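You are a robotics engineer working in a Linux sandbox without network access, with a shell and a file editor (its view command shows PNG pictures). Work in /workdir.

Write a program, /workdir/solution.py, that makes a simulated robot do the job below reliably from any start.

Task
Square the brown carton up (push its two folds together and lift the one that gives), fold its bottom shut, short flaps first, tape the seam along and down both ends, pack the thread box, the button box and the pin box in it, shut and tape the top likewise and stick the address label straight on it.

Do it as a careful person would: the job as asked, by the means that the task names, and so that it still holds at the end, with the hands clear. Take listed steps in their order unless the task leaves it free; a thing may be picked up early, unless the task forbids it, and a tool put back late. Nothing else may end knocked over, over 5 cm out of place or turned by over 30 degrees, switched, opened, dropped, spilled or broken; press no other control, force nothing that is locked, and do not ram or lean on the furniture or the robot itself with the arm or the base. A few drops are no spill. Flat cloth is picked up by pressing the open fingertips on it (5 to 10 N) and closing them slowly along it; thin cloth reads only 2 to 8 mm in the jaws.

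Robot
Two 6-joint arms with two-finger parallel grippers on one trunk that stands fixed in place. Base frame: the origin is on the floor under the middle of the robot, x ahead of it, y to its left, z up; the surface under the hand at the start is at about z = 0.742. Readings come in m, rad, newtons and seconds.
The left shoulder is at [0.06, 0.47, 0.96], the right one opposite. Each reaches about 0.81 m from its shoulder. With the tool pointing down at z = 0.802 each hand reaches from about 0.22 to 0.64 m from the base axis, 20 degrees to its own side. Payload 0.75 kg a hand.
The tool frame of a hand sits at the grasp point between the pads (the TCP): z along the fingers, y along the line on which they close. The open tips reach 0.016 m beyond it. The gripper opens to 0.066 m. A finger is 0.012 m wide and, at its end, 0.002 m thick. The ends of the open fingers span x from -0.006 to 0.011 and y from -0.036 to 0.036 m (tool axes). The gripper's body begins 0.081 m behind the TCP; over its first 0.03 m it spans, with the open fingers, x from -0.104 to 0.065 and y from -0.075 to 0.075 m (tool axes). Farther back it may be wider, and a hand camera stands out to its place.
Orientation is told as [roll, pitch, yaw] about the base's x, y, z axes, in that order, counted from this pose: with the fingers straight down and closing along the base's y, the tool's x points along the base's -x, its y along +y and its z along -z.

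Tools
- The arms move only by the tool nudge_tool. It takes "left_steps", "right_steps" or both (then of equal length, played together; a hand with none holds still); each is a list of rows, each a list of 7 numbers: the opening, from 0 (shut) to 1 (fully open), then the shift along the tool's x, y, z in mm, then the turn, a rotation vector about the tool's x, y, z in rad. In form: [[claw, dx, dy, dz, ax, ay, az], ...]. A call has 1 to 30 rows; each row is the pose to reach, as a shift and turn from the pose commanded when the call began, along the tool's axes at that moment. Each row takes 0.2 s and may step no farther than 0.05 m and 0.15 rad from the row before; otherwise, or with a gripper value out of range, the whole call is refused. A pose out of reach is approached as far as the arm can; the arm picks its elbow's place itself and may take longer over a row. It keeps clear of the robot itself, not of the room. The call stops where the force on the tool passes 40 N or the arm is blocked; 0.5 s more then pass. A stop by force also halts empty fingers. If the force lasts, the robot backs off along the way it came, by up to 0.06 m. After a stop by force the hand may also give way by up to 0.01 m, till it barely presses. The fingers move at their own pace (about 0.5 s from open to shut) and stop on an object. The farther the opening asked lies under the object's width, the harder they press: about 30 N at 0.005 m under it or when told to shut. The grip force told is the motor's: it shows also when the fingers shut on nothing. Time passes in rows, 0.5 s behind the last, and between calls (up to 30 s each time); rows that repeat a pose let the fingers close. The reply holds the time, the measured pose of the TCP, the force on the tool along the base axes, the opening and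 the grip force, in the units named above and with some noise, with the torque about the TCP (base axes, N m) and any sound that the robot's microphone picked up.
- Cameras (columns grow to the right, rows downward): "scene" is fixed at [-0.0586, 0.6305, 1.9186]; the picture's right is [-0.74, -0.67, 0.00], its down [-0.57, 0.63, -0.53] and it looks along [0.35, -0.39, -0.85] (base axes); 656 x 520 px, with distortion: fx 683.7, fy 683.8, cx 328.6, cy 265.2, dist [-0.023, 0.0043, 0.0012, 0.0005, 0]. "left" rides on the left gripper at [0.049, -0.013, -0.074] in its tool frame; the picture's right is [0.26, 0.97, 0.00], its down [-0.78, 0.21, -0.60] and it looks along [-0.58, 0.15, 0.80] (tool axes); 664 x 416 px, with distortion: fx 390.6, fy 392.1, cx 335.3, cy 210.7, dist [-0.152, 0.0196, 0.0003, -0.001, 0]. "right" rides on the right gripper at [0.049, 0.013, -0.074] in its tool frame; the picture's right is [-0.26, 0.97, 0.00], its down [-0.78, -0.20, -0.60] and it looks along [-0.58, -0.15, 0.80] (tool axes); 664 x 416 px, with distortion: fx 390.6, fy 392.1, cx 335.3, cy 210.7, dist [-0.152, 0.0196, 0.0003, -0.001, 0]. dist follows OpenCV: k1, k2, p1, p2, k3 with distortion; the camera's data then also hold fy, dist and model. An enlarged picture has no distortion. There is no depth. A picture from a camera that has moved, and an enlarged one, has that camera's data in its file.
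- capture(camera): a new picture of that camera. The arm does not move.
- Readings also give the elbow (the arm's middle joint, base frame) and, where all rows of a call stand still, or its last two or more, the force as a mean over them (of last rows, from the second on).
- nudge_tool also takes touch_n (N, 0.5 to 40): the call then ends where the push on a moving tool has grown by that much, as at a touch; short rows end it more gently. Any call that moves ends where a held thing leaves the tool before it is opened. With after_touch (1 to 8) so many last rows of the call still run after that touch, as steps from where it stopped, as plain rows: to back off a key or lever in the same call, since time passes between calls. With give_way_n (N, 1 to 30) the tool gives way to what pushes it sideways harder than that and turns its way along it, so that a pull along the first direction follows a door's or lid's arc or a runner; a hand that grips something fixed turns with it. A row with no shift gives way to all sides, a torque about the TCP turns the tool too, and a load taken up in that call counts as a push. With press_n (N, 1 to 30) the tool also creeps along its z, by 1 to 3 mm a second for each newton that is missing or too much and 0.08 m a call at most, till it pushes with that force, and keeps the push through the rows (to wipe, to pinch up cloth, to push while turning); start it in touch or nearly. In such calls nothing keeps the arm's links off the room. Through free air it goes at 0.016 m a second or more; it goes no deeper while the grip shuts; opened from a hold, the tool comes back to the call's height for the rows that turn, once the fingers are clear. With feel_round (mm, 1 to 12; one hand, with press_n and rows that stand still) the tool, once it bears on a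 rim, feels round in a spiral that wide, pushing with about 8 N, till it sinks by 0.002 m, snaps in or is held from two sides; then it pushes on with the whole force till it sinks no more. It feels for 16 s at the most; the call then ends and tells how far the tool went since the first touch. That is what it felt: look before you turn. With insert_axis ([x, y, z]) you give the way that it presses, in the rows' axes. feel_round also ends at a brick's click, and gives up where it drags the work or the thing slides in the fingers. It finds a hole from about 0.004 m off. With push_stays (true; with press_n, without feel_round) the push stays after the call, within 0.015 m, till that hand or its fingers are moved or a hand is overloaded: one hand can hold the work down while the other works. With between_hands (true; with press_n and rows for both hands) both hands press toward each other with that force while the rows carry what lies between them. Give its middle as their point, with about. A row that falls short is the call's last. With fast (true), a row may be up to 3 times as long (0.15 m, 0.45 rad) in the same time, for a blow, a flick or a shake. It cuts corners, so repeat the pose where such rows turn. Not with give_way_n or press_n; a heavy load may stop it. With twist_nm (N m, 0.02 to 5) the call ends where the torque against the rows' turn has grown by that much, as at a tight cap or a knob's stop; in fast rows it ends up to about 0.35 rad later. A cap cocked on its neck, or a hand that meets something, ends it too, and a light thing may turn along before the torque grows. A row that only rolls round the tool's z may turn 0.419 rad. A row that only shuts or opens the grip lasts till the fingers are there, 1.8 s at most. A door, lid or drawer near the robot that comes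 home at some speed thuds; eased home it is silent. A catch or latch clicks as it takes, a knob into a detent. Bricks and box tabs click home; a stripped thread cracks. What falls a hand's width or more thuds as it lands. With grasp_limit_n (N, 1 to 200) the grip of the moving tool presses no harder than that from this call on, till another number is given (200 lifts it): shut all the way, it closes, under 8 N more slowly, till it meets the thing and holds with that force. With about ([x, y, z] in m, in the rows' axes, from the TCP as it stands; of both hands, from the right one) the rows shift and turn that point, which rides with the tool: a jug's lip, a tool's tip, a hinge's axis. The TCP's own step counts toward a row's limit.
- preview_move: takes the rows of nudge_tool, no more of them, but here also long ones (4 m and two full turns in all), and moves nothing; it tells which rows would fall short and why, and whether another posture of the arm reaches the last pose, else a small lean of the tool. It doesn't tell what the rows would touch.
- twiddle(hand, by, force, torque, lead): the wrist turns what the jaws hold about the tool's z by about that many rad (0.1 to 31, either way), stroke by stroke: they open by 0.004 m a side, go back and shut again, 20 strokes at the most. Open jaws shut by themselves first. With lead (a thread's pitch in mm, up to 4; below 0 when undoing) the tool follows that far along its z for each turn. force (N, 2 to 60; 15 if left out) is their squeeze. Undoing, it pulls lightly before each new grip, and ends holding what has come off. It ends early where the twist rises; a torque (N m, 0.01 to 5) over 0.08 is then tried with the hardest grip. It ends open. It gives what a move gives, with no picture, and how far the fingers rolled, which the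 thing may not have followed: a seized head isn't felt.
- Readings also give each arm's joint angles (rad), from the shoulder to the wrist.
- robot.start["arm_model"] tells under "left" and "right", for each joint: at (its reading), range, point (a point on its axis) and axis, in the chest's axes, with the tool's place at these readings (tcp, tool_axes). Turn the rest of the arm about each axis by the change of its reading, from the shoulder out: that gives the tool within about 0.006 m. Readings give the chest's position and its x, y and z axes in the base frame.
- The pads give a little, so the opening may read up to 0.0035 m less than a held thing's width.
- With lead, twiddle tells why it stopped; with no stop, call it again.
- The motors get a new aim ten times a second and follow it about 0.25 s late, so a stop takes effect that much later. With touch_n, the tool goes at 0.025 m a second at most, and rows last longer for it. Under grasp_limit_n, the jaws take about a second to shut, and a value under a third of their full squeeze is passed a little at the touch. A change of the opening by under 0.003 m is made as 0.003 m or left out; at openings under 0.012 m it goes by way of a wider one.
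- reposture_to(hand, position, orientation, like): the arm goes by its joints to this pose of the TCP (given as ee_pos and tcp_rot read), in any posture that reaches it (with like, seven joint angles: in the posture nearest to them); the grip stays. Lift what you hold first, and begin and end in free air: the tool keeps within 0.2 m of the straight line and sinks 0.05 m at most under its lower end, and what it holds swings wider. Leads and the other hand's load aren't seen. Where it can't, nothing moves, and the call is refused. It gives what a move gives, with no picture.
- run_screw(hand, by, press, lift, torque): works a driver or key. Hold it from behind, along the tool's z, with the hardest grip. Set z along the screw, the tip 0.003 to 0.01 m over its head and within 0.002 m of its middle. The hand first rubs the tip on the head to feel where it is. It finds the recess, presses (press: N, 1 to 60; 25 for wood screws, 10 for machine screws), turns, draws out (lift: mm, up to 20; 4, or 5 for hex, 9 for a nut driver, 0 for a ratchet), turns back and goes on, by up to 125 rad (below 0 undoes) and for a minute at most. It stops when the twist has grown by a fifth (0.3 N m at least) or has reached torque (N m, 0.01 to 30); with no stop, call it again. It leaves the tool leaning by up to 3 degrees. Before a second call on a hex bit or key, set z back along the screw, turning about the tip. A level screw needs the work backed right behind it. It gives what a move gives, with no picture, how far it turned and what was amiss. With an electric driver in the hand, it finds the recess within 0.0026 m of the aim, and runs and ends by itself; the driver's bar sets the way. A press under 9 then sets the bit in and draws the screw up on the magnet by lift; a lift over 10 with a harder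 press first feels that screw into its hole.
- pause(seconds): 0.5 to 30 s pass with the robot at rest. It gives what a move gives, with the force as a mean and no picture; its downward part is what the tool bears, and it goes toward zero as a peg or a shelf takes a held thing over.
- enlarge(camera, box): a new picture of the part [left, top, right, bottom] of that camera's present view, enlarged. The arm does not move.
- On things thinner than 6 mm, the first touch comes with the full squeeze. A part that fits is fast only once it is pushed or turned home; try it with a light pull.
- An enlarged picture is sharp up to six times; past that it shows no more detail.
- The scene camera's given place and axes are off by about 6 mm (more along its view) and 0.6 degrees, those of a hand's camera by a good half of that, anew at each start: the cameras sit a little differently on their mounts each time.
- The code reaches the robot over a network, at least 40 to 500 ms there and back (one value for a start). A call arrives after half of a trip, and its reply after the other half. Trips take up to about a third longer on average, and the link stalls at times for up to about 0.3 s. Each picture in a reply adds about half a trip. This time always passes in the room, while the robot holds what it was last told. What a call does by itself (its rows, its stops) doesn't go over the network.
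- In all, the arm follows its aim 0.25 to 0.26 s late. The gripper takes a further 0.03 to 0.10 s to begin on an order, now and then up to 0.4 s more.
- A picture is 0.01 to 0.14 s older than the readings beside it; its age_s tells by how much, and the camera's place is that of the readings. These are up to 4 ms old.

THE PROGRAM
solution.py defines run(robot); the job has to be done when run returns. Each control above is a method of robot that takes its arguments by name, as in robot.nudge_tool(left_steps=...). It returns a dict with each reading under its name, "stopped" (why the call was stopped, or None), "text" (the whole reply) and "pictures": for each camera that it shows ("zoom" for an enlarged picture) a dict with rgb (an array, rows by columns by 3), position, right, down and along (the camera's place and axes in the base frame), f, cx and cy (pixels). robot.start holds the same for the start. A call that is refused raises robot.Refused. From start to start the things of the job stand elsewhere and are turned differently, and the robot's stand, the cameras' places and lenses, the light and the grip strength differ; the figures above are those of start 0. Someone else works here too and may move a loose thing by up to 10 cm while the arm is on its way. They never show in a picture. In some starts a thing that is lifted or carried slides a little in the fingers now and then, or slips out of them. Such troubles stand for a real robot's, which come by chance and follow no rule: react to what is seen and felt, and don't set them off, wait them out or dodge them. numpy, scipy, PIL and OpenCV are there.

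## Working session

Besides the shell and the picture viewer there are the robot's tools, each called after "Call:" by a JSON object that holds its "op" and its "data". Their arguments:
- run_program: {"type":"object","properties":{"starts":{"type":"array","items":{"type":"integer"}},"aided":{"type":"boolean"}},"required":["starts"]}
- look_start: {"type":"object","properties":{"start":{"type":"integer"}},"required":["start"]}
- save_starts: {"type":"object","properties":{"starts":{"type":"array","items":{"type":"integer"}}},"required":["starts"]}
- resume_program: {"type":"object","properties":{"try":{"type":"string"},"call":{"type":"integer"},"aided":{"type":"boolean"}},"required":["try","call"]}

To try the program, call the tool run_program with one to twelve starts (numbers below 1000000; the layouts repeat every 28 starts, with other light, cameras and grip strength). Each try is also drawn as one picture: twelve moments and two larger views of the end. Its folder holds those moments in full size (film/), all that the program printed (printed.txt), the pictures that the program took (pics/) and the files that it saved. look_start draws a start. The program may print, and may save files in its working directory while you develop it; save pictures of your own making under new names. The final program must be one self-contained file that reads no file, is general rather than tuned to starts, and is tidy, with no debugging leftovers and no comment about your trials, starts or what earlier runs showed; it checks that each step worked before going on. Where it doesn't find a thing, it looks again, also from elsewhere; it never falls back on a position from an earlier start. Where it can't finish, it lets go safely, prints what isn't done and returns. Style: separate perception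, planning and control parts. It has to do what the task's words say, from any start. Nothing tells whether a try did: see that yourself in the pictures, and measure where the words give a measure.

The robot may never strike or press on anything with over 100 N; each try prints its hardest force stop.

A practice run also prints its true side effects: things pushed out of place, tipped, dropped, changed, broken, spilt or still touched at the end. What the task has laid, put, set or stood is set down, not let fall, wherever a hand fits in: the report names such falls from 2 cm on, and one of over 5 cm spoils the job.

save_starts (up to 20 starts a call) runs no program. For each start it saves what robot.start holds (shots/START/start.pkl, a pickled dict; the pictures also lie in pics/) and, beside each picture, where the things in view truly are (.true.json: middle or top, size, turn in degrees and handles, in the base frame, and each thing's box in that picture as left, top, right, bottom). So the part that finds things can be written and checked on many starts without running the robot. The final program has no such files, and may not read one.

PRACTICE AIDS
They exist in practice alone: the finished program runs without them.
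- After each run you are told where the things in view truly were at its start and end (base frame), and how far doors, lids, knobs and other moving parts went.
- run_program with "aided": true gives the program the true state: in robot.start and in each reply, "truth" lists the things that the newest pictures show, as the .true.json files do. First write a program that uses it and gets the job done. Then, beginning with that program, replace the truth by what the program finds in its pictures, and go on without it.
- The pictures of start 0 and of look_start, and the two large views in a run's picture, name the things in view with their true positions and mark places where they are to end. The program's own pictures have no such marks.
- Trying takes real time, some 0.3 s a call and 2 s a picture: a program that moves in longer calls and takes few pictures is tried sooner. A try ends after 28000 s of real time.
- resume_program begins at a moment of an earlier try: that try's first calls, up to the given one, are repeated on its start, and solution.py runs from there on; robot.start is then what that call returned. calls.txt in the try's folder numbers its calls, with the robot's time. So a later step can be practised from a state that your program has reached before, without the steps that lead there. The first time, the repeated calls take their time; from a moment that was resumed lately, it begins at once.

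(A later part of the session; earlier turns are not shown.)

```bash
cd /workdir; cat src/30_vision.py
```

```text
# ======================================================================================
# Perception: pictures, and the fitting of shapes to them
# ======================================================================================

class View:
    """A picture with the place of its camera, and the colour of each pixel by name.

    Colours are judged against that of the table. Dark pixels near the given balls are taken
    for the robot and count neither for nor against a fit.
    """

    def __init__(self, picture, balls, table_colour=None, pose=None):
        self.position, self.axes = pose or camera_pose(picture)
        self.focal = vec(picture["f"], picture.get("fy", picture["f"]))
        self.centre = vec(picture["cx"], picture["cy"])
        self.lens = picture["dist"] if picture.get("dist") is not None else np.zeros(5)
        self.rgb = cv2.GaussianBlur(picture["rgb"].astype(np.float32), (0, 0), 0.8)
        self.size = np.array(self.rgb.shape[1::-1])
        logs = np.log(self.rgb + 8)
        self.table_colour = self._table_colour(logs) if table_colour is None else table_colour
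        red, green, blue = np.moveaxis(logs - self.table_colour.astype(np.float32), -1, 0)
        clipped = self.rgb[..., 0] > 248
        red = np.where(clipped, np.maximum(red, (green - 0.42 * blue) / 0.58), red)
        self.light = (red + green + blue) / 3
        self.warmth = red - blue
        self.hue = green - red + 0.42 * self.warmth
        self.hidden = self._robot_pixels(*balls)
        self._colours = {}

    def _table_colour(self, logs):
        x, y = np.meshgrid(np.linspace(0.33, 0.6, 40), np.linspace(-0.55, 0.55, 120))
        pixels = self.project(np.stack([x, y, np.full_like(x, TABLE_Z)], -1).reshape(-1, 3))
        pixels = pixels[self.shows(pixels)].astype(int)
        samples = logs[pixels[:, 1], pixels[:, 0]] if len(pixels) > 200 else logs.reshape(-1, 3)
        light = samples.sum(1)
        return np.median(samples[light >= np.percentile(light, 75)], 0)

    def _robot_pixels(self, centres, radii):
        near = np.zeros(self.light.shape, np.uint8)
        depths = self.depth(centres)
        for pixel, depth, radius in zip(self.project(centres), depths, radii):
            if depth > 0.01:
                size = self.focal[0] * (radius + 0.012) / depth
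                cv2.circle(near, tuple(int(v) for v in pixel), int(size), 1, -1)
        grey = (self.light < -0.45) & (self.warmth < -0.08) | (self.light < -1.1) & (
            self.warmth < 0.3)
        robot = (near & grey & (np.abs(self.hue) < 0.15) & (self.warmth > -0.5)).astype(np.uint8)
        robot = cv2.morphologyEx(robot, cv2.MORPH_OPEN, np.ones((3, 3), np.uint8))
        return cv2.dilate(robot, np.ones((5, 5), np.uint8)).astype(np.float32)

    def colour(self, name):
        """How surely each pixel has this colour, from 0 to 1."""
        if name not in self._colours:
            sure = COLOURS[name](self.light, self.warmth, self.hue)
            self._colours[name] = sure.astype(np.float32)
        return self._colours[name]

    def depth(self, points):
        return (points - self.position) @ self.axes[:, 2]

    def project(self, points, pose=None):
        position, axes = pose or (self.position, self.axes)
        local = (points - position) @ axes
        depth = np.maximum(local[..., 2], 0.002)
        x, y = local[..., 0] / depth, local[..., 1] / depth
        k1, k2, p1, p2, _ = self.lens
        r = np.minimum(x * x + y * y, 2.0)
        scale = 1 + k1 * r + k2 * r * r
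        return np.stack([x * scale + 2 * p1 * x * y + p2 * (r + 2 * x * x),
                         y * scale + 2 * p2 * x * y + p1 * (r + 2 * y * y)],
                        -1) * self.focal + self.centre

    def shows(self, pixels):
        return ((pixels > 2) & (pixels < self.size - 3)).all(-1)

    def read(self, image, pixels, outside=0.0):
        """Values of an image at a two-dimensional array of pixel positions."""
        if pixels.size == 0:
            return np.zeros(pixels.shape[:-1] + image.shape[2:], np.float32)
        return cv2.remap(image, np.clip(pixels, -9, 9000).astype(np.float32), None,
                         cv2.INTER_LINEAR, borderMode=cv2.BORDER_CONSTANT, borderValue=outside)

    def clear(self, pixels):
        return self.read(self.hidden, pixels, 1.0) < 0.1


def camera_pose(picture):
    return (np.array(picture["position"], float),
            axes_from(np.array(picture["along"], float), np.array(picture["down"], float)))


def untinted(hue, width=0.1):
    return ramp(np.abs(hue), width + 0.1, width)


COLOURS = {
    "card": lambda light, warmth, hue: (ramp(warmth, 0.15, 0.27) * ramp(warmth, 1.05, 0.8)
                                        * untinted(hue)),
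    "tape": lambda light, warmth, hue: ramp(warmth, 0.55, 0.75) * untinted(hue, 0.17),
    "red": lambda light, warmth, hue: ramp(hue, -0.08, -0.2) * ramp(warmth, -0.05, 0.1),
    "purple": lambda light, warmth, hue: ramp(hue, -0.08, -0.2) * ramp(warmth, 0.05, -0.1),
    "green": lambda light, warmth, hue: ramp(hue, 0.08, 0.2),
    "blue": lambda light, warmth, hue: ramp(warmth, -0.42, -0.58) * untinted(hue, 0.15),
    "white": lambda light, warmth, hue: (ramp(warmth, 0.03, -0.1) * ramp(light, -0.6, -0.35)
                                         * untinted(hue)),
    "dark": lambda light, warmth, hue: (ramp(light, -0.45, -0.75) * ramp(warmth, 0.1, -0.05)
                                        * ramp(warmth, -0.6, -0.45) * untinted(hue)),
}


class Solid(NamedTuple):
    """A convex prism: a counter-clockwise polygon between two heights."""
    polygon: np.ndarray
    low: float
    high: float
    colour: str


def slab(x, y, z, colour):
    return Solid(np.array([(x[0], y[0]), (x[1], y[0]), (x[1], y[1]), (x[0], y[1])]), *z, colour)


def disc(centre, radius, z, colour, corners=24):
    angles = np.arange(corners) * 2 * np.pi / corners
    radius *= 2 / (1 + np.cos(np.pi / corners))
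    return Solid(centre + radius * np.c_[np.cos(angles), np.sin(angles)], *z, colour)


class Shape:
    """Solids with points along their edges; links maps joint angles to the solids' frames."""

    def __init__(self, solids, spacing=0.008, links=None):
        self.solids, self.links = solids, links
        self.colours = np.array([solid.colour for solid in solids])
        faces = max(len(solid.polygon) for solid in solids) + 2
        self.normals = np.zeros((len(solids), faces, 3))
        self.offsets = np.ones((len(solids), faces))
        rows = []
        for index, solid in enumerate(solids):
            low = np.c_[solid.polygon, np.full(len(solid.polygon), solid.low)]
            high = low + (solid.high - solid.low) * Z
            sides = unit(np.cross(np.roll(low, -1, 0) - low, Z))
            self.normals[index, :len(low) + 2] = np.vstack([sides, Z, -Z])
            self.offsets[index, :len(low) + 2] = np.r_[dot(sides, low), solid.high, -solid.low]
            for i, side in enumerate(sides):
                j = (i + 1) % len(low)
                for a, b, other in ((low[i], low[j], -Z), (high[i], high[j], Z),
                                    (low[i], high[i], sides[i - 1])):
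                    count = round(norm(b - a) / spacing) if solid.colour else 0
                    rows += [(index, a + (b - a) * (k + 0.5) / count, unit(b - a), side, other)
                             for k in range(count)]
        self.owner, self.points, self.tangents, self.face_a, self.face_b = map(
            np.array, zip(*rows))


class Thing:
    """A shape at a place, with the angles of its joints."""

    def __init__(self, shape, p, R, joints=()):
        self.shape, self.p, self.R, self.joints = shape, p, R, np.array(joints, float)
        if shape.links:
            axes, places = shape.links(self.joints)
        else:
            axes, places = np.tile(LEVEL, (len(shape.solids), 1, 1)), np.zeros((1, 3))
        self.axes = R @ axes
        self.places = np.broadcast_to(p + places @ R.T, (len(axes), 3))

    def at(self, p=None, R=None, joints=None):
        return type(self)(self.shape, self.p if p is None else p, self.R if R is None else R,
                          self.joints if joints is None else joints)

    def changed(self, change):
        """Shifted by change[:3], turned by change[3:6] and with change[6:] added to the joints."""
        return self.at(self.p + change[:3], rot(np.radians(change[3:6])) @ self.R,
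                       self.joints + change[6:])

    def carried(self, before, after):
        """Where it gets to when a frame that holds it goes from one pose to another."""
        R = after[1] @ before[1].T
        return self.at(after[0] + R @ (self.p - before[0]), R @ self.R)

    def point(self, local):
        return self.p + self.R @ local

    def edge_points(self, indices):
        owner = self.shape.owner[indices]
        return self.places[owner] + turned(self.axes[owner], self.shape.points[indices])

    def corners(self, index):
        solid = self.shape.solids[index]
        local = np.vstack([np.c_[solid.polygon, np.full(len(solid.polygon), z)]
                           for z in (solid.low, solid.high)])
        return self.places[index] + local @ self.axes[index].T

    def blocks(self):
        blocks = []
        for solid, axes, place in zip(self.shape.solids, self.axes, self.places):
            low, high = np.r_[solid.polygon.min(0), solid.low], np.r_[solid.polygon.max(0),
                                                                      solid.high]
            blocks.append(Block(place + axes @ (low + high) / 2, (high - low) / 2, axes))
        return blocks

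    def hit(self, origin, directions):
        """How far each ray goes until it meets the thing, and which solid it meets."""
        normals = self.shape.normals @ np.swapaxes(self.axes, 1, 2)
        gaps = self.shape.offsets - dot(normals, (origin - self.places)[:, None])
        rates = (normals.reshape(-1, 3) @ directions.T).reshape(*gaps.shape, -1)
        times = gaps[..., None] / np.where(rates == 0, 1e-12, rates)
        enter = np.where(rates < 0, times, 0).max(1)
        leave = np.where(rates >= 0, times, np.inf).min(1)
        lengths = np.where(enter < leave, enter, np.inf)
        return lengths.min(0), lengths.argmin(0)


class Outline:
    """The edge points of a thing that a view should show, with their outward normals in it.

    A point is free where another colour lies behind it; elsewhere only shading marks it.
    """

    def __init__(self, thing, view, others=()):
        shape, axes = thing.shape, thing.axes[thing.shape.owner]
        points = thing.edge_points(slice(None))
        rays = unit(points - view.position)
        a, b = turned(axes, shape.face_a), turned(axes, shape.face_b)
        index = np.flatnonzero((dot(a, rays) * dot(b, rays) < 0) & view.shows(
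            view.project(points)) & (view.depth(points) > 0.03))
        points, rays, axes = points[index], rays[index], axes[index]
        across = np.cross(turned(axes, shape.tangents[index]), rays)
        outward = unit(across) * np.sign(dot(across, (a + b)[index]))[:, None]
        distance, colours = norm(points - view.position), shape.colours[shape.owner[index]]
        probes = np.vstack([rays, unit(points + 0.003 * outward - view.position)])
        seen = (points[:, 2] > TABLE_Z - 0.004) & (norm(across) > 0.3)
        nearest, free, flush = np.full(len(index), np.inf), np.ones_like(seen), ~seen
        for body in (thing, *others):
            (ahead, beside), (_, solid) = (np.split(v, 2) for v in body.hit(view.position, probes))
            seen &= (ahead > distance - 0.002) & (beside > distance - 0.02)
            closer = beside < nearest
            nearest = np.minimum(nearest, beside)
            free = np.where(closer, body.shape.colours[solid] != colours, free)
            level = np.abs(dot(body.axes[solid][:, :, 2], axes[:, :, 2])) > 0.85
            flush = np.where(closer, level & (beside < distance + 0.009), flush)
        keep = seen & (free | ~flush)
        self.view, self.index, self.free = view, index[keep], free[keep]
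        self.points, self.colours = points[keep], colours[keep]
        self.pixels = view.project(self.points)
        along = view.project(self.points + 0.001 * np.cross(outward, rays)[keep]) - self.pixels
        step = view.project(self.points + 0.001 * outward[keep]) - self.pixels
        normals = unit(along[:, ::-1] * vec(1, -1))
        self.normals = normals * np.sign(dot(normals, step))[:, None]
        self.scale = 1000 * np.abs(dot(self.normals, step))

    def _profile(self, offsets):
        """Pixels along the normals, and how surely each has its edge point's own colour."""
        pixels = self.pixels[:, None] + offsets[..., None] * self.normals[:, None]
        own = np.zeros(pixels.shape[:2], np.float32)
        for colour in set(self.colours):
            rows = self.colours == colour
            own[rows] = self.view.read(self.view.colour(colour), pixels[rows])
        return pixels, own

    def evidence(self, width):
        """For each point that is not hidden: whether an edge lies within width, from -1 to 1."""
        pixels, own = self._profile(np.maximum(width * self.scale, 2.0)[:, None] * vec(-1, 1))
        light = self.view.read(self.view.light, pixels)
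        shading = own[:, 0] * ramp(np.abs(light[:, 0] - light[:, 1]), 0.03, 0.15)
        value = np.where(self.free, np.maximum(own[:, 0] - own[:, 1], 0.5 * shading
                                               - (own[:, 1] > own[:, 0] + 0.5)), shading)
        return value[self.view.clear(pixels).all(1)]

    def matches(self, reach):
        """The likeliest edge within reach of each point: its pixel and its weight."""
        limits = np.maximum(reach * self.scale, 2.0)
        span = int(min(limits.max(initial=2), 90)) + 4
        steps = np.arange(-span, span + 1.0)
        pixels, own = self._profile(steps[None])
        rgb = self.view.read(self.view.rgb, pixels)
        clear = self.view.clear(pixels)
        change = norm(rgb[:, 2:] - rgb[:, :-2])
        strength = change[:, 2:-2] / (norm(rgb[:, 3:-3]) + 60)
        inside, outside = own[:, :-6], own[:, 6:]
        likely = np.where(self.free[:, None], np.maximum(inside - outside, 0.15 * inside), inside)
        peak = (change[:, 2:-2] >= change[:, 1:-3]) & (change[:, 2:-2] > change[:, 3:-1])
        offsets = steps[3:-3] / limits[:, None]
        merit = likely * ramp(strength, 0.015, 0.12) * (
            peak & clear[:, :-6] & clear[:, 6:] & (np.abs(offsets) <= 1))
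        best = (merit * np.sqrt(strength) * np.exp(-offsets ** 2)).argmax(1)
        rows = np.arange(len(best))
        before, here, after = (change[rows, best + k] for k in (1, 2, 3))
        shift = np.clip((after - before) / np.maximum(4 * here - 2 * before - 2 * after, 1e-6),
                        -0.5, 0.5)
        found = self.pixels + (steps[3:-3][best] + shift)[:, None] * self.normals
        return found, merit[rows, best]


def evidence(thing, views, width, others=()):
    return np.concatenate([Outline(thing, view, others).evidence(width) for view in views])


def score(thing, views, width, others=()):
    return (evidence(thing, views, width, others) - 0.3).sum()


def agreement(thing, views, others=(), least=15):
    """The share of the thing's outline that the views bear out."""
    values = evidence(thing, views, 0.003, others)
    return values.sum() / max(len(values), least)


def robust_step(misses, slopes, weights, x, rounds=8):
    """The change of x that best cancels the misses, outliers aside, and keeps x near zero."""
    step = np.zeros(len(x))
    for _ in range(rounds):
        trusted = slopes.T * (weights / (1 + (misses + slopes @ step) ** 2))
        step = np.linalg.solve(trusted @ slopes + np.eye(len(x)), -trusted @ misses - x)
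    return step


def refine(thing, views, spread, others=(), reaches=(0.012, 0.008, 0.005, 0.003, 0.002)):
    """Moves a thing until its outline lies on the edges in the views.

    spread tells for each entry of a change how far the thing may be off, where 0 holds it; or
    it lists whole changes by which the thing may be off.
    """
    steps = np.diag(spread)[np.flatnonzero(spread)] if np.ndim(spread) == 1 else np.array(spread)
    x = np.zeros(len(steps))
    for reach in reaches:
        now = thing.changed(x @ steps)
        outlines = [Outline(now, view, others) for view in views]
        found, weights = zip(*(outline.matches(reach) for outline in outlines))

        def misses(body):
            return np.concatenate([
                dot(o.view.project(body.edge_points(o.index)) - pixels, o.normals) / o.scale
                for o, pixels in zip(outlines, found)]) / (reach / 3)

        start = misses(now)
        slopes = np.array([misses(thing.changed((x + 0.01 * e) @ steps)) - start
                           for e in np.eye(len(x))]).T / 0.01
        x = x + robust_step(start, slopes, 0.5 * np.concatenate(weights), x)
    return thing.changed(x @ steps)


def sweep(thing, views, entry, amounts, width, others=()):
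    """The best of the thing changed in one entry by each of the amounts."""
    change = np.eye(6 + len(thing.joints))[entry]
    return max((thing.changed(amount * change) for amount in amounts),
               key=lambda trial: score(trial, views, width, others))


def fill(image, corners, value):
    cv2.fillConvexPoly(image, cv2.convexHull(np.round(corners).astype(np.int32)), value)


def covered(view, pixels, colour, things):
    """Whether things that are known account for this colour at the pixels."""
    mask = np.zeros(view.light.shape, np.uint8)
    for thing in things:
        for index in np.flatnonzero(thing.shape.colours == colour):
            corners = thing.corners(index)
            if view.depth(corners).min() > 0.02:
                fill(mask, view.project(np.linspace(corners, np.roll(corners, 1, 0), 8)
                                        .reshape(-1, 3)), 1)
    return view.read(cv2.dilate(mask, np.ones((5, 5), np.uint8)), pixels) > 0


def sightings(thing, views, region, turns, others=(), count=5, cell=0.004):
    """Where in a region of the table the thing may lie, turned by any of turns, best first.

    Each of its colours is mapped as from above and matched with bands along its borders.
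    """
    margin, (x0, x1, y0, y1) = 0.24, region
    xs, ys = np.arange(x0 - margin, x1 + margin, cell), np.arange(y0 - margin, y1 + margin, cell)
    half = int(margin / cell)
    tops = [block.centre[2] + np.abs(block.axes[2]) @ block.half for block in thing.blocks()]
    maps = {}
    for colour in set(thing.shape.colours) - {""}:
        height = np.mean(np.array(tops)[thing.shape.colours == colour])
        grid = np.stack(np.meshgrid(xs, ys, [height], indexing="ij"), -1)[:, :, 0]
        total, seen = 0.0, 0.5
        for view in views:
            pixels = view.project(grid)
            clear = view.clear(pixels) & ~covered(view, pixels, colour, others)
            total = total + clear * (view.read(view.colour(colour), pixels) - 0.3)
            seen = seen + clear
        maps[colour] = (total / seen).astype(np.float32)
    found = []
    for angle in turns:
        trial = thing.at(R=turn(Z, angle) @ thing.R)
        plan = np.full((2 * half + 1,) * 2, 255, np.uint8)
        for index in np.argsort(tops):
            if thing.shape.colours[index] in maps:
                corners = (trial.corners(index) - trial.p)[:, 1::-1] / cell + half
                fill(plan, corners, list(maps).index(thing.shape.colours[index]))
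        votes = 0.0
        for number, colour_map in enumerate(maps.values()):
            mask, band = (plan == number).astype(np.uint8), np.ones((9, 9), np.uint8)
            pattern = 2.0 * mask - cv2.erode(mask, band) - cv2.dilate(mask, band)
            votes = votes + cv2.matchTemplate(colour_map, pattern.astype(np.float32), cv2.TM_CCORR)
        for _ in range(2):
            i, j = np.unravel_index(votes.argmax(), votes.shape)
            found.append((votes[i, j], angle, trial.at(p=vec(xs[i + half], ys[j + half],
                                                             thing.p[2]))))
            votes[max(i - 10, 0):i + 11, max(j - 10, 0):j + 11] = -np.inf
    best = []
    for _, angle, trial in sorted(found, key=lambda entry: -entry[0]):
        if all(norm(trial.p - other.p) > 0.025 or abs(wrap(angle - other_angle)) > 25
               for other_angle, other in best):
            best.append((angle, trial))
    return [trial for _, trial in best[:count]]


def silhouette_matches(thing, middle, view, colour, turns, reach, count=3):
    """The thing, turned about middle and slid by up to reach, where its silhouette fits best."""
    colours = (view.colour(colour) - 0.4) * (1 - view.hidden)
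    slopes = np.array([view.project(middle + 0.01 * axis) - view.project(middle) for axis in (X, Y)]).T / 0.01
    span = int(reach * norm(slopes).max())
    padded = cv2.copyMakeBorder(colours, *[span] * 4, cv2.BORDER_CONSTANT, value=0)
    found = []
    for angle in turns:
        trial = thing.carried((middle, LEVEL), (middle, turn(Z, angle)))
        mask = np.zeros(colours.shape, np.uint8)
        for index in range(len(trial.axes)):
            fill(mask, view.project(trial.corners(index)), 1)
        band = np.ones((2 * int(0.012 * norm(slopes).max()) + 1,) * 2, np.uint8)
        pattern = 2.0 * mask - cv2.erode(mask, band) - cv2.dilate(mask, band)
        votes = cv2.matchTemplate(padded, pattern.astype(np.float32), cv2.TM_CCORR)
        row, column = np.unravel_index(votes.argmax(), votes.shape)
        shift = np.linalg.solve(slopes, vec(column, row) - span)
        found.append((votes[row, column], trial.at(trial.p + np.r_[shift, 0])))
    return [trial for _, trial in sorted(found, key=lambda entry: -entry[0])[:count]]
```

```bash
cd /workdir; cat src/35_shapes.py src/40_calibration.py
```

```text
# ======================================================================================
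# Perception: the things of the job
# ======================================================================================

TABLE_Z, MAT_Z = 0.74, 0.742
MAT_SHAPE = Shape([slab((-0.145, 0.145), (-0.19, 0.19), (-0.0005, 0), "green")], 0.006)
POSTER_SHAPE = Shape([slab((0, 0.305), (-0.215, 0.215), (-0.003, 0), "white")], 0.01)

LENGTH, WIDTH, HEIGHT, FLAP, CARD = 0.2, 0.14, 0.096, 0.0712, 0.0034
SHORT_FLAP_DROP = 0.004
FRONT, FAR_END, BACK, NEAR_END = range(4)
UPPER, LOWER = 1, 5
SHORT_FLAPS, LONG_FLAPS = (UPPER + FAR_END, UPPER + NEAR_END), (UPPER + FRONT, UPPER + BACK)


def carton_links(joints):
    """Frames of the walls, upper and lower flaps: x along the wall, z out of the carton."""
    side = WIDTH * blend(X, Y, joints[0])
    corners = np.array([ZERO, LENGTH * X, LENGTH * X + side, side]) - LENGTH / 2 * X
    along = unit(np.roll(corners, -1, 0) - corners)
    out = np.cross(along, Z)
    walls = np.stack([along, np.tile(Z, (4, 1)), out], -1)
    middles = (corners + np.roll(corners, -1, 0)) / 2 + CARD / 2 * out
    hinges = (HEIGHT / 2 - SHORT_FLAP_DROP * vec(0, 1, 0, 1))[:, None] * Z
    upper = walls @ about(0, -np.radians(joints[UPPER:UPPER + 4]))
    lower = walls @ about(2, np.pi) @ about(0, -np.radians(joints[LOWER:LOWER + 4]))
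    return np.vstack([walls, upper, lower]), np.vstack([middles, middles + hinges,
                                                        middles - hinges])


def carton_shape():
    card = (-CARD / 2, CARD / 2)
    long_wall = slab((-LENGTH / 2, LENGTH / 2), (-HEIGHT / 2, HEIGHT / 2), card, "card")
    low = HEIGHT / 2 - SHORT_FLAP_DROP
    short_wall = slab((-WIDTH / 2, WIDTH / 2), (-low, low), card, "card")
    long_flap = slab((-LENGTH / 2, LENGTH / 2), (0, FLAP), card, "card")
    short_flap = slab((0.004 - WIDTH / 2, WIDTH / 2 - 0.004), (0, FLAP), card, "card")
    return Shape([long_wall, short_wall] * 2 + [long_flap, short_flap] * 4, 0.01, carton_links)


CARTON_SHAPE = carton_shape()


class Carton(Thing):
    """The carton. Its frame lies on the inside of the front wall: u along it, v into the carton
    and w toward the upper flaps. Its joints are the angle between the walls, then how far each
    upper and each lower flap is folded in."""

    @property
    def u(self):
        return self.R[:, 0]

    @property
    def v(self):
        return self.R[:, 1]

    @property
    def corner_angle(self):
        return self.joints[0]

    @property
    def centre(self):
        return self.p + WIDTH / 2 * blend(self.u, self.v, self.corner_angle)

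    @property
    def top(self):
        return self.centre + HEIGHT / 2 * self.R[:, 2]

    def with_joints(self, first, *angles):
        joints = self.joints.copy()
        joints[first:first + len(angles)] = angles
        return self.at(joints=joints)


def lying_carton(x, y, yaw, corner_angle=2.0):
    R = turn(Z, yaw) @ turn(X, 90)
    return Carton(CARTON_SHAPE, vec(x, y, MAT_Z + CARD), R, [corner_angle] + [0] * 8)


def standing_carton(centre, yaw, upper=(0, 0, 0, 0), lower_shut=False):
    R = turn(Z, yaw)
    height = MAT_Z + HEIGHT / 2 + (CARD / 2 if lower_shut else FLAP)
    p = vec(centre[0], centre[1], height) - WIDTH / 2 * R[:, 1]
    return Carton(CARTON_SHAPE, p, R, [90, *upper] + [90 * lower_shut] * 4)


def box_shape(length, width, height, colour):
    return Shape([slab((-length / 2, length / 2), (-width / 2, width / 2),
                       (-height / 2, height / 2), colour)], 0.005)


BOX_SIZES = {"thread box": vec(0.105, 0.052, 0.034), "button box": vec(0.082, 0.048, 0.032),
             "pin box": vec(0.072, 0.044, 0.026)}
BOX_SHAPES = {name: box_shape(*size, colour)
              for (name, size), colour in zip(BOX_SIZES.items(), ("green", "purple", "red"))}

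# The gun's frame: origin in the middle of the roll, x toward the roller, z along the roll's axis.
ROLLER, ROLLER_RADIUS = vec(0.104, -0.058, 0), 0.0125
HANDLE_WIDTH, GUN_MASS = 0.02, 0.45
GUN_Z = TABLE_Z + 0.029
GUN_SHAPE = Shape([
    disc(vec(0, 0), 0.055, (-0.024, 0.024), "tape"),
    disc(vec(0, 0), 0.037, (0.024, 0.025), "blue"),
    slab((-0.191, -0.06), (-0.0355, -0.0145), (-0.0155, 0.0155), "blue"),
    disc(ROLLER[:2], ROLLER_RADIUS, (-0.024, 0.024), "tape", 12),
    Solid(np.array([(0.0485, 0.023), (0.0925, -0.064), (0.0935, -0.0635), (0.0495, 0.0235)]),
          -0.024, 0.024, "tape"),
    Solid(np.array([(0.0945, -0.0335), (0.112, -0.05), (0.113, -0.049), (0.0955, -0.0325)]),
          -0.024, 0.024, "tape"),
    Solid(np.array([(-0.075, -0.04), (0.1, -0.066), (0.115, -0.055), (0.1, -0.03), (0, 0.015),
                    (-0.075, 0.015)]), -0.029, -0.027, ""),
], 0.006)

# The label's frame: x from the end that is free on the feeder to the other end.
LABEL_LENGTH, LABEL_WIDTH, LABEL_Z = 0.1, 0.062, TABLE_Z + 0.0755
LABEL_SOLID = slab((-LABEL_LENGTH / 2, LABEL_LENGTH / 2), (-LABEL_WIDTH / 2, LABEL_WIDTH / 2),
                   (-0.0003, 0), "white")
FEEDER_SOLID = slab((-0.016, 0.091), (-0.059, 0.059), (TABLE_Z - LABEL_Z, -0.0005), "dark")
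LABEL_SHAPE = Shape([LABEL_SOLID], 0.004)
FEEDER_SHAPE = Shape([FEEDER_SOLID, LABEL_SOLID], 0.005)
BARE_FEEDER_SHAPE = Shape([FEEDER_SOLID], 0.005)


class Kind(NamedTuple):
    """A thing that lies loose on the table, and how well its outline must agree with pictures."""
    model: Thing
    radius: float
    period: int
    least: float


CARTON, GUN, FEEDER, LABEL = "carton", "tape gun", "label feeder", "label"
KINDS = {CARTON: Kind(lying_carton(0, 0, 0), 0.22, 360, 0.55),
         GUN: Kind(Thing(GUN_SHAPE, GUN_Z * Z, LEVEL), 0.17, 360, 0.42),
         FEEDER: Kind(Thing(FEEDER_SHAPE, LABEL_Z * Z, LEVEL), 0.11, 360, 0.42),
         **{name: Kind(Thing(BOX_SHAPES[name], (TABLE_Z + size[2] / 2) * Z, LEVEL), 0.07, 180, 0.55)
            for name, size in BOX_SIZES.items()}}


def on_table(thing):
    return np.r_[0.02, 0.02, 0, 0, 0, 10, np.zeros(len(thing.joints))]


def in_hand(hand_pose, slides, swings):
    """How far a held thing may have slid along and swung about each of the tool's axes."""
    p, R = hand_pose

    def spread(thing):
        return ([np.r_[slide * axis, ZERO] for slide, axis in zip(slides, R.T)]
                + [swing * np.r_[np.radians(np.cross(axis, thing.p - p)), axis]
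                   for swing, axis in zip(swings, R.T)])
    return spread


def best_fit(trials, views, others=(), spread=on_table):
    """Refines each trial; gives the best and its agreement with the views."""
    fits = [refine(trial, views, spread(trial), others) for trial in trials]
    best = max(fits, key=lambda fit: score(fit, views, 0.002, others))
    return best, agreement(best, views, others)


def find(kind, views, region, others=()):
    """A thing's best place in a region of the table, and its agreement with the views."""
    trials = sightings(kind.model, views, region, np.arange(0, kind.period, 10), others)
    return best_fit(trials, views, others)


def box_extent(name, box):
    """Length, width and height of a box as it lies."""
    length, width, height = BOX_SIZES[name]
    return vec(length, width, height) if abs(box.R[2, 2]) > 0.7 else vec(length, height, width)


def on_its_side(name):
    model = KINDS[name].model.at((TABLE_Z + BOX_SIZES[name][1] / 2) * Z, turn(X, 90))
    return KINDS[name]._replace(model=model)


def share_in_carton(carton, name, views):
    """How much of a box's top the views show inside the open carton, at the most."""
    size, colour = BOX_SIZES[name], BOX_SHAPES[name].colours[0]
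    along, across = np.meshgrid(np.arange(-0.095, 0.096, 0.005), np.arange(-0.065, 0.066, 0.005))
    points = carton.centre + np.stack([along, across, np.full_like(along, -0.012)], -1) @ carton.R.T
    return max(view.read(view.colour(colour), view.project(points)).sum()
               for view in views) * 0.005 ** 2 / (size[0] * size[1])


def tape_marks(carton, views):
    """By how much the middle is warmer in colour than the sides: up the near end, along the seam
    and down the far end. NaN where no view shows it."""
    end = LENGTH / 2 + CARD
    stations = ([(-end, z, -X) for z in (-0.024, -0.012)]
                + [(x, CARD / 2, Z) for x in np.linspace(-0.085, 0.085, 6)]
                + [(end, z, X) for z in (-0.012, -0.024)])
    marks = np.full(len(stations), np.nan)
    for view, (index, (x, z, out)) in itertools.product(views, enumerate(stations)):
        points = carton.top + np.array([(x, y, z) for y in (-0.05, -0.04, -0.009, 0.009, 0.04, 0.05)]) @ carton.R.T
        pixels = view.project(points[None])
        if unit(view.position - points[2]) @ carton.R @ out > 0.25 and view.clear(pixels).all():
            warmth = view.read(view.warmth, pixels)[0]
            marks[index] = np.fmax(marks[index], warmth[2:4].min() - np.median(warmth[[0, 1, 4, 5]]))
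    return marks


def slit_darkness(carton, views):
    """How much darker the views are where the slits between the flat carton's flaps should be."""
    across = WIDTH - LENGTH / 2 - 0.002 + np.linspace(-0.012, 0.012, 13)
    points = np.array([[carton.point(vec(s, 0.006, sign * w)) for s in across]
                       for sign in (-1, 1) for w in np.linspace(0.06, 0.11, 6)])
    total = 0.0
    for view in views:
        pixels = view.project(points)
        light = view.read(view.light, pixels)[view.clear(pixels).all(1)]
        total += np.clip(light[:, [0, -1]].min(1) - light[:, 3:-3].min(1), 0, 0.4).sum()
    return total


def right_way_round(carton, views):
    """The flat carton looks the same when turned by half a turn, save for its slits."""
    other = carton.at(carton.p + WIDTH * carton.u, turn(Z, 180) @ carton.R)
    return max((carton, other), key=lambda trial: slit_darkness(trial, views))


def fit_carton(carton, views, others, loose=()):
    """Fits the carton's place, and its joints; those named in loose may be at any angle."""
    spread = np.r_[0.01, 0.01, 0, 0, 0, 5, 4, [5] * 4, [0] * 4]
    carton = refine(carton, views, spread, others, (0.02, 0.012, 0.008))
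    for joint in loose:
        angles = np.arange(5, 130, 8) if joint == 0 else np.arange(-14, 91 if joint % 2 else 107, 8)
        carton = sweep(carton, views, 6 + joint, angles - carton.joints[joint], 0.004, others)
    return refine(carton, views, spread, others, (0.008, 0.005, 0.003, 0.002))


def track_carton(guesses, views, others, loose=()):
    """The carton as the views show it, and its agreement; the first view is the scene's."""
    fits = [fit_carton(guesses[0], views, others, loose)]
    if agreement(fits[0], views, others) < 0.5:
        fits += [fit_carton(trial, views, others, loose) for guess in guesses
                 for trial in silhouette_matches(guess, guess.centre, views[0], "card", range(-50, 51, 10), 0.13)]
    best = max(fits, key=lambda fit: score(fit, views, 0.003, others))
    return best, agreement(best, views, others)


def fit_held_gun(gun, hand_pose, views, others):
    """The gun as it hangs in the fingers, about whose closing line it may have swung."""
    p, R = hand_pose
    trials = [gun.carried((p, LEVEL), (p, turn(R[:, 1], swing))) for swing in (0, -8, 8, -18, 18)]
    return best_fit(trials, views, others, in_hand(hand_pose, (0.004, 0.001, 0.004), (0.7, 4, 0.7)))


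def fit_held_label(label, hand_pose, views, others):
    """The label as it lies between the pads, were it not to droop; and its agreement."""
    tips = (hand_pose[0] + TIP * hand_pose[1][:, 2], hand_pose[1])
    across, normal = label.R[:, 1], label.R[:, 2]
    trials = [label.carried((tips[0], LEVEL), (tips[0], turn(across, droop) @ turn(normal, skew)))
              for droop in (0, 10, 22) for skew in (0, -10, 10)]
    seen, fit = best_fit(trials, views, others, in_hand(tips, (0.004, 0.001, 0.004), (6, 6, 1)))
    flat = rot(np.cross(seen.R[:, 2], normal))
    return seen.carried((tips[0], LEVEL), (tips[0], flat)), fit


def find_poster(mat, view):
    """The poster that leans behind the mat, or None."""
    trials = [Thing(POSTER_SHAPE, mat.p + vec(x, y, 0), turn(Z, yaw) @ turn(Y, -60))
              for x in np.arange(0.16, 0.42, 0.02) for y in np.arange(-0.175, 0.18, 0.035)
              for yaw in range(-12, 13, 6)]
    trials.sort(key=lambda trial: -score(trial, [view], 0.012))
    fits = [refine(trial, [view], (0.02, 0.02, 0, 0, 0, 5), reaches=(0.03, 0.02, 0.012, 0.006))
            for trial in trials[:4]]
    best = max(fits, key=lambda fit: score(fit, [view], 0.005))
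    return best if evidence(best, [view], 0.006).sum() > 25 else None
# ======================================================================================
# Perception: calibration of the arms and cameras on the cutting mat
# ======================================================================================

def corrected(side, q, offsets, pose):
    """Where a frame on the hand, read as pose at joint angles q, is if they lack the offsets."""
    both = Chain(side, np.array([q, q + offsets]))
    R = both.R[1] @ both.R[0].T
    return both.p[1] + R @ (pose[0] - both.p[0]), R @ pose[1]


class Shot(NamedTuple):
    """A picture as it came, with the joint readings of its hand and the balls of both arms."""
    camera: str
    picture: dict
    q: np.ndarray
    balls: tuple


class Calibration:
    """The errors of the joint readings and of the cameras' mounts, and the place of the mat."""

    HAND_SPREAD = np.r_[0.003, 0.003, 0.005, [0.005] * 3, 0.008, 0.008, 0.008, 0.03, 0.03, 0.06]
    SPREAD = np.r_[HAND_SPREAD, HAND_SPREAD, 0.006, 0.006, 0.01, [0.01] * 3, 0.03, 0.03, 0.03]
    FIRST = {LEFT: 0, RIGHT: 12, "scene": 24}

    def __init__(self, mat):
        self.rough_mat = mat
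        self.errors = np.zeros(len(self.SPREAD))
        self.table_colours = {}

    @property
    def mat(self):
        x, y, yaw = self.errors[30:]
        return self.rough_mat.changed(vec(x, y, 0, 0, 0, np.degrees(yaw)))

    def offsets(self, side):
        return self.errors[self.FIRST[side] + 6:][:6].copy()

    def pose(self, shot):
        position, axes = camera_pose(shot.picture)
        mount = self.errors[self.FIRST[shot.camera]:][:6]
        pose = position + axes @ mount[:3], axes @ rot(mount[3:])
        if shot.camera == "scene":
            return pose
        return corrected(shot.camera, shot.q, self.offsets(shot.camera), pose)

    def view(self, shot):
        return View(shot.picture, shot.balls, self.table_colours.get(shot.camera), self.pose(shot))

    def fit(self, shots):
        """Fits all errors to the mat's edges in the shots; returns the shots that bear it out."""
        views = [self.view(shot) for shot in shots]
        for camera in self.FIRST:
            colours = [v.table_colour for v, s in zip(views, shots) if s.camera == camera]
            self.table_colours[camera] = np.median(colours, 0)
        views = [self.view(shot) for shot in shots]
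        seen = [refine(self.mat, [view], (0.03, 0.03, 0.01, 2, 2, 5),
                       reaches=(0.05, 0.03, 0.015, 0.008, 0.004)) for view in views]
        for reach, slack in ((0.004, 3.0), (0.006, 1.5), (0.003, 0.7)):
            outlines = [Outline(mat, view) for mat, view in zip(seen, views)]
            misses = self._solve(shots, outlines, reach, slack)
            seen = [self.mat] * len(shots)
            for shot, view in zip(shots, views):
                view.position, view.axes = self.pose(shot)
        return [shot for shot, miss in zip(shots, misses) if (np.abs(miss) < 1.2).sum() >= 40]

    def _solve(self, shots, outlines, reach, slack):
        edges = []
        for outline in outlines:
            found, weight = outline.matches(reach)
            keep = weight > 0.4
            edges.append((outline.index[keep], found[keep], outline.normals[keep]))

        def misses(x):
            self.errors = x * self.SPREAD
            mat = self.mat
            return [dot(outline.view.project(mat.edge_points(index), self.pose(shot)) - found, n)
                    for shot, outline, (index, found, n) in zip(shots, outlines, edges)]

        x = self.errors / self.SPREAD
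        for scale in (4 * slack, slack):
            start = np.concatenate(misses(x))
            slopes = np.array([np.concatenate(misses(x + 0.01 * e)) - start
                               for e in np.eye(len(x))]).T / 0.01
            x = x + robust_step(start / scale, slopes / scale, 0.1, x, rounds=25)
        return misses(x)
```

```bash
cd /workdir; grep -v 'recognise\|heard rip' runs/074_start15/log.txt | cut -c1-220 | head -80; echo ======; grep -v 'recognise\|heard rip' runs/074_start0/log.txt | cut -c1-220 | head -120
```

```text
[54] CKPT 0 t=135 real=94
[68] CKPT 1 t=0 real=111
[68] lay out [0.467 0.07  0.745] -90.08570745515729 [0.54  0.12  0.745] -100.0 [np.float64(2.6172970376502307), np.float64(0.07644224447713532)]
[83] lay out [0.54  0.116 0.745] -99.14592545423959 [0.54  0.12  0.745] -100.0 [np.float64(0.07260244938798341), np.float64(0.07644224447713532)]
[112] !! stopped in row 15 (left hand): the arm was blocked; the commanded pose is now the measured one
[112] Trying again, as stopped in row 15 (left hand): the arm was blocked; the commanded pose is now the measured one.
[125] track [0.531 0.046 0.748] -100 [ 2.  2.  0. -1. -0.] 0.93
[125]    true (array([0.526, 0.042, 0.748]), -101.0) lw=2 ([0.539, 0.111, 0.744], -101.0, 0)
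[125] lay out [0.544 0.115 0.745] -100.45833191465294 [0.54  0.12  0.745] -100.0 [np.float64(0.07118414916926763), np.float64(0.07644224447713532)]
[152] !! stopped in row 15 (left hand): the arm was blocked (hand on something outside); the commanded pose is now the measured one
[152] Trying again, as stopped in row 15 (left hand): the arm was blocked (hand on something outside); the commanded pose is now the measured one.
[165] track [0.534 0.046 0.748] -101 [ 2.  4.  0. -1. -1.] 0.93
[165]    true (array([0.528, 0.042, 0.748]), -102.0) lw=2 ([0.543, 0.111, 0.744], -102.0, 0)
[165] lay out [0.547 0.114 0.745] -101.38881465569754 [0.54  0.12  0.745] -100.0 [np.float64(0.058948463224936534), np.float64(0.07644224447713532)]
[181] lay out [0.547 0.114 0.745] -101.38881465569754 [0.54  0.12  0.745] -100.0 [np.float64(0.058948463224936534), np.float64(0.07644224447713532)]
[209] !! stopped in row 14 (left hand): the arm was blocked (hand on something outside); the commanded pose is now the measured one
[209] Trying again, as stopped in row 14 (left hand): the arm was blocked (hand on something outside); the commanded pose is now the measured one.
[222] track [0.537 0.048 0.748] -103 [ 2.  4.  0. -3. -1.] 0.9
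[222]    true (array([0.532, 0.044, 0.748]), -103.0) lw=2 ([0.547, 0.112, 0.744], -103.0, 0)
[222] lay out [0.552 0.116 0.745] -102.86158397415517 [0.54  0.12  0.745] -100.0 [np.float64(0.14823869204246157), np.float64(0.07644224447713532)]
[248] !! stopped in row 14 (left hand): the arm was blocked (hand on something outside); the commanded pose is now the measured one
[248] Trying again, as stopped in row 14 (left hand): the arm was blocked (hand on something outside); the commanded pose is now the measured one.
[261] track [0.538 0.05  0.748] -104 [ 2.  4.  0. -2. -0.] 0.92
[261]    true (array([0.533, 0.046, 0.748]), -104.0) lw=2 ([0.55, 0.114, 0.744], -104.0, 0)
[261] lay out [0.555 0.118 0.745] -103.59203645851164 [0.54  0.12  0.745] -100.0 [np.float64(0.27665109565447343), np.float64(0.07644224447713532)]
[291] !! stopped in row 15 (left hand): the arm was blocked; the commanded pose is now the measured one
[291] Trying again, as stopped in row 15 (left hand): the arm was blocked; the commanded pose is now the measured one.
[299] heard thud
[304] track [0.497 0.044 0.748] -109 [ 2.  3.  0. -2. -7.] 0.91
[304]    true (array([0.492, 0.04 , 0.748]), -109.0) lw=2 ([0.514, 0.106, 0.744], -109.0, 0)
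[304] lay out [0.519 0.11  0.745] -108.53468328926941 [0.54  0.12  0.745] -100.0 [np.float64(0.13873756148387667), np.float64(0.07644224447713532)]
[334] !! stopped in row 15 (left hand): the arm was blocked; the commanded pose is now the measured one
[334] Trying again, as stopped in row 15 (left hand): the arm was blocked; the commanded pose is now the measured one.
[347] track [0.495 0.039 0.748] -109 [ 2.  2.  0. -2. -1.] 0.93
[347]    true (array([0.49 , 0.036, 0.748]), -109.0) lw=2 ([0.513, 0.102, 0.744], -109.0, 0)
[347] TROUBLE 2 stopped in row 15 (left hand): the arm was blocked; the commanded pose is now the measured one ['<lambda>:86', 'square_carton:45', 'persist:26']
[347] CKPT trouble t=0 real=408
======
[50] CKPT 0 t=128 real=88
[65] CKPT 1 t=0 real=107
[65] lay out [0.414 0.114 0.745] -89.03360186106678 [0.48  0.2   0.745] -90.0 [np.float64(3.408662567063593), np.float64(0.24304006156493113)]
[83] lay out [0.414 0.114 0.745] -89.03360186106678 [0.48  0.2   0.745] -90.0 [np.float64(3.408662567063593), np.float64(0.24304006156493113)]
[99] lay out [0.48  0.194 0.745] -89.05155105371064 [0.48  0.2   0.745] -90.0 [np.float64(0.2325381335112665), np.float64(0.24304006156493113)]
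[121] Trying again, as a hand did not come down on the table beside its fold.
[132] track [0.48  0.125 0.748] -91 [ 2.  2.  0. -1. -2.] 0.92
[132]    true (array([0.479, 0.13 , 0.748]), -90.0) lw=2 ([0.479, 0.2, 0.744], -90.0, 0)
[132] lay out [0.481 0.195 0.745] -90.61854362117181 [0.48  0.2   0.745] -90.0 [np.float64(0.2311666428707677), np.float64(0.24304006156493113)]
[155] Trying again, as a hand did not come down on the table beside its fold.
[166] track [0.48  0.126 0.748] -91 [ 2.  1.  0. -1. -0.] 0.94
[166]    true (array([0.479, 0.13 , 0.748]), -90.0) lw=2 ([0.479, 0.2, 0.744], -90.0, 0)
[166] lay out [0.481 0.196 0.745] -90.6212212294765 [0.48  0.2   0.745] -90.0 [np.float64(0.23052104500490272), np.float64(0.24304006156493113)]
[204] track [0.479 0.196 0.815] -94 [92.  2. -0. -1.  0.] 0.83
[204]    true (array([0.477, 0.202, 0.816]), -93.0) lw=92 rw=92 ([0.477, 0.199, 0.744], -93.0, 0)
[204] CKPT 2 t=0 real=311
[212] track [0.477 0.195 0.815] -94 [92.  4.  1. -3. -0.] 0.84
[212]    true (array([0.477, 0.202, 0.816]), -93.0) lw=92 rw=92 ([0.477, 0.199, 0.744], -93.0, 0)
[226] track [ 0.401 -0.038  0.861] -29 [87. -0.  1.  2. -0.] 0.62
[226]    true (array([ 0.403, -0.034,  0.861]), -28.0) ftf=1 lw=87 rw=87 ([0.366, -0.095, 0.861], -28.0, 90)
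[226] CKPT 3 t=0 real=347
[226] fold 0.05979843612149375
[231] track [ 0.402 -0.039  0.861] -29 [87.  2.  0.  0. -1.] 0.66
[231]    true (array([ 0.403, -0.034,  0.861]), -28.0) lw=87 rw=87 ([0.366, -0.095, 0.861], -28.0, 90)
[242] track [ 0.399 -0.039  0.861] -30 [92.  1. 84. -1. 85.] 0.71
[242]    true (array([ 0.4  , -0.034,  0.861]), -29.0) lbf=87 lw=91 rbf=87 rw=91 ([0.367, -0.097, 0.861], -29.0, 90)
[242] fold 0.3770606358336088
[247] track [ 0.4   -0.039  0.861] -30 [92.  1. 84. -1. 88.] 0.71
[247]    true (array([ 0.4  , -0.034,  0.861]), -29.0) lbf=87 lw=91 rbf=87 rw=91 ([0.367, -0.097, 0.861], -29.0, 90)
[258] track [ 0.401 -0.037  0.861] -27 [90. 67. 79. 50. 86.] 0.76
[258]    true (array([ 0.403, -0.033,  0.861]), -27.0) Kbf=53 fbf=53 ftf=2 lbf=87 lw=90 rbf=87 ([0.371, -0.097, 0.861], -27.0, 90)
[258] CKPT 4 t=0 real=425
[273] track [ 0.401 -0.037  0.861] -28 [87. 51. 76. 55. 87.] 0.74
[273]    true (array([ 0.403, -0.033,  0.861]), -27.0) Kbf=53 fbf=53 lbf=87 lw=90 rbf=87 rw=90 ([0.371, -0.097, 0.861], -27.0, 90)
[277] bear [ 0.0015 -0.0009  0.0027]
[279] gun 0.45 [4. 0. 2.] [-0.  0.  0.]
[280]   roll (0.124, -0.04, 78, 0, 0) at [122.  -1. -42.]  F [ 9. 19. -1.] g 21.7 q2 1.25
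[281]   roll (0.109, -0.002, 78, -7, 0) at [102.   1.  -4.]  F [  1. -13. -11.] g 22.4 q2 1.15
[282]   roll (0.111, 0.023, 77, -1, 0) at [99.  1. 21.]  F [ -5. -15. -12.] g 21.7 q2 1.05
[284]   roll (0.088, 0.021, 77, -1, 0) at [86.  1. 22.]  F [ 7. 20.  2.] g 21.7 q2 1.1
[285]   roll (0.035, 0.014, 77, -1, -12) at [47. -1. 16.]  F [ 4. 12. 12.] g 21.7 q2 1.22
[291] bear [-0.0007 -0.0001 -0.0024]
[293]   roll (-0.092, 0.015, 30, 0, -4) at [-89.  -1.  12.]  F [  9. -13.  -4.] g 21.7 q2 1.21
[294]   roll (-0.118, -0.009, 28, 0, 0) at [-117.    2.   -9.]  F [-2.  1.  1.] g 21.7 q2 1.16
[295]   roll (-0.113, -0.011, 28, 5, -1) at [-109.    2.  -13.]  F [-13.  11.  -6.] g 22.7 q2 1.18
[295] prised 0.0010000000000000009 -0.02509090909090908
[296]   roll (-0.113, np.float64(-0.02509090909090908), 28, 5, -1) at [-108.    2.  -27.]  F [-6. -0.  0.] g 22.4 q2 1.2
[297] heard snap
[297]   roll (-0.113, np.float64(-0.02509090909090908), 44, 5, 0) at [-103.    2.  -26.]  F [-14.  16.  -5.] g 22.7 q2 1.28
[298]   roll (-0.13, 0.04, 58, 0, 0) at [-124.   -0.   43.]  F [ -2.   2. -11.] g 22.7 q2 1.06
[302]   roll (-0.1, 0.065, 62, 0, 0) at [-95.   1.  66.]  F [-2.  5. -9.] g 22.7 q2 1.03
[302] cut True
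[320] track [ 0.403 -0.038  0.861] -27 [89. 88. 89. 90. 90.] 0.78
[320]    true (array([ 0.404, -0.032,  0.861]), -27.0) fbf=90 ftf=1 rbf=90 ([0.371, -0.096, 0.861], -27.0, 90)
[320] tape [0.71 0.75 0.54 0.58 0.59 0.55 0.58 0.6  0.25 0.23]
[320] CKPT 5 t=0 real=575
[325] track [ 0.403 -0.037  0.861] -27 [90. 86. 89. 92. 90.] 0.7
[325]    true (array([ 0.404, -0.032,  0.861]), -27.0) Kbf=90 fbf=90 lbf=90 lw=90 rbf=90 rw=90 ([0.371, -0.096, 0.861], -27.0, 90)
[343] track [0.395 0.046 0.792] -97 [90. -1.  1.  1. -1.] 0.73
[343]    true (array([0.394, 0.052, 0.792]), -97.0) Kbf=90 lbf=90 lw=90 rbf=90 rw=90 ([0.466, 0.043, 0.792], -97.0, 90)
[343] CKPT 6 t=0 real=627
[359] track [0.394 0.048 0.792] -98 [89.  3. -1.  2. -0.] 0.63
[359]    true (array([0.394, 0.052, 0.792]), -97.0) fbf=90 lbf=90 lw=90 rbf=90 rw=90 ([0.466, 0.043, 0.792], -97.0, 90)
[367] in carton thread box 0.6479571911168623
[386] track [0.395 0.046 0.792] -98 [90.  2. -0.  2. -1.] 0.7
[386]    true (array([0.395, 0.052, 0.792]), -97.0) fbf=90 lbf=90 lw=90 rbf=90 rw=90 ([0.466, 0.043, 0.792], -97.0, 90)
[395] in carton button box 0.8887338510722043
[411] track [0.396 0.046 0.792] -98 [90.  1.  3.  2. -1.] 0.66
[411]    true (array([0.396, 0.052, 0.792]), -97.0) fbf=90 lbf=90 lw=90 rbf=90 rw=90 ([0.467, 0.043, 0.792], -97.0, 90)
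[419] in carton pin box 0.4828549998534863
[419] CKPT 7 t=0 real=731
[424] track [0.396 0.046 0.792] -97 [90. -1.  1.  1.  1.] 0.65
[424]    true (array([0.396, 0.052, 0.792]), -97.0) Kbf=90 fbf=90 lbf=90 lw=90 rw=90 ([0.467, 0.043, 0.792], -97.0, 90)
[437] track [ 0.407 -0.055  0.792] -24 [90.  1.  1.  2.  0.] 0.73
[437]    true (array([ 0.408, -0.049,  0.792]), -23.0) Kbf=90 fbf=90 lbf=90 lw=90 ([0.436, 0.017, 0.792], -23.0, 90)
[437] CKPT 8 t=0 real=761
[437] fold 0.009368495538413011
[442] track [ 0.406 -0.054  0.792] -24 [90.  0. -0. -0. -0.] 0.63
[442]    true (array([ 0.408, -0.049,  0.792]), -23.0) fbf=90 lbf=90 lw=90 rbf=90 rw=90 ([0.436, 0.017, 0.792], -23.0, 90)
[453] track [ 0.408 -0.057  0.792] -24 [90.  1. 80.  2. 80.] 0.79
[453]    true (array([ 0.41 , -0.051,  0.792]), -24.0) Kbf=90 lbf=90 ltf=84 lw=90 rtf=83 rw=90 ([0.438, 0.015, 0.792], -24.0, 90)
[453] fold 0.39995104552415917
[458] track [ 0.409 -0.057  0.792] -24 [90.  1. 81. -0. 85.] 0.82
[458]    true (array([ 0.41 , -0.051,  0.792]), -24.0) Kbf=90 fbf=90 ltf=84 lw=90 rtf=83 rw=90 ([0.438, 0.015, 0.792], -24.0, 90)
[469] track [ 0.413 -0.052  0.792] -24 [90. 51. 83. 49. 78.] 0.88
[469]    true (array([ 0.414, -0.047,  0.792]), -24.0) Kbf=90 Ktf=52 ftf=52 lbf=90 ltf=87 lw=90 rtf=87 rw=90 ([0.444, 0.019, 0.792], -24.0, 90)
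[469] CKPT 9 t=0 real=847
[485] track [ 0.414 -0.053  0.792] -24 [88. 49. 84. 53. 80.] 0.84
[485]    true (array([ 0.414, -0.047,  0.792]), -24.0) Kbf=90 Ktf=52 fbf=90 ftf=52 lbf=90 ltf=87 lw=90 rtf=87 ([0.444, 0.019, 0.792], -24.0, 90)
[487] bear [ 0.0015 -0.0016  0.0031]
[489] gun 0.54 [ 3.  2. 13.] [-0. -2.  0.]
[490]   roll (0.124, -0.04, 78, 0, 0) at [122.  -3. -41.]  F [10. 16. -4.] g 21.7 q2 1.41
[492]   roll (0.109, -0.002, 78, -7, 0) at [100.   2.  -4.]  F [  6.   2. -12.] g 22.4 q2 1.36
[493]   roll (0.111, 0.023, 77, -1, 0) at [102.   2.  21.]  F [  2.   4. -11.] g 21.7 q2 1.31
[496]   roll (0.088, 0.021, 77, -1, 0) at [88.  2. 20.]  F [ 9. 18. -2.] g 21.7 q2 1.36
[497]   roll (0.035, 0.014, 77, -1, -12) at [43.  2. 15.]  F [ 5. 11.  8.] g 21.7 q2 1.48
[501] bear [-0.0004  0.0017 -0.0021]
[503]   roll (-0.092, 0.015, 30, 0, -4) at [-91.  -1.  12.]  F [ 6. -8. -0.] g 21.7 q2 1.58
[504]   roll (-0.118, -0.009, 28, 0, 0) at [-118.    3.  -11.]  F [-1.  2.  1.] g 21.7 q2 1.53
[505]   roll (-0.113, -0.011, 28, 5, -1) at [-109.    2.  -17.]  F [-12.  12.  -8.] g 22.4 q2 1.54
[505] prised 0.0006999999999999992 -0.028363636363636372
[506]   roll (-0.113, np.float64(-0.028363636363636372), 28, 5, -1) at [-109.    3.  -32.]  F [-5. -0.  0.] g 22.0 q2 1.55
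[507] heard snap
[507]   roll (-0.113, np.float64(-0.028363636363636372), 44, 5, 0) at [-104.    1.  -29.]  F [-10.  14. -10.] g 22.7 q2 1.64
[508]   roll (-0.13, 0.04, 58, 0, 0) at [-128.    1.   40.]  F [ -2.   2. -12.] g 22.7 q2 1.52
[512]   roll (-0.1, 0.065, 62, 0, 0) at [-98.   4.  66.]  F [ -0.   3. -11.] g 22.7 q2 1.48
[512] cut True
[530] track [ 0.413 -0.053  0.792] -24 [89. 92. 90. 90. 90.] 0.88
[530]    true (array([ 0.414, -0.046,  0.792]), -24.0) Ktf=90 ([0.443, 0.019, 0.792], -24.0, 90)
[530] tape [0.51 0.55 0.53 0.57 0.61 0.6  0.57 0.6  0.42 0.44]
[530] CKPT 10 t=0 real=1009
[545] label 0.76448214 [ 0.0019 -0.0022 -0.0006] [-0.   0.  -0.2]
[548] track [ 0.413 -0.052  0.792] -24 [90. 90. 90. 83. 90.] 0.81
[548]    true (array([ 0.414, -0.046,  0.792]), -24.0) Kbf=90 Ktf=90 fbf=90 ftf=90 lbf=90 ltf=90 lw=90 rtf=90 rw=90 ([0.443, 0.019, 0.792], -24.0, 90)
[555] bear [-0.      0.001   0.0001]
[568] label on 0.57112724 [-0.0013  0.03    0.0025] -1.8060234749082866
[568] CKPT 11 t=0 real=1105
```

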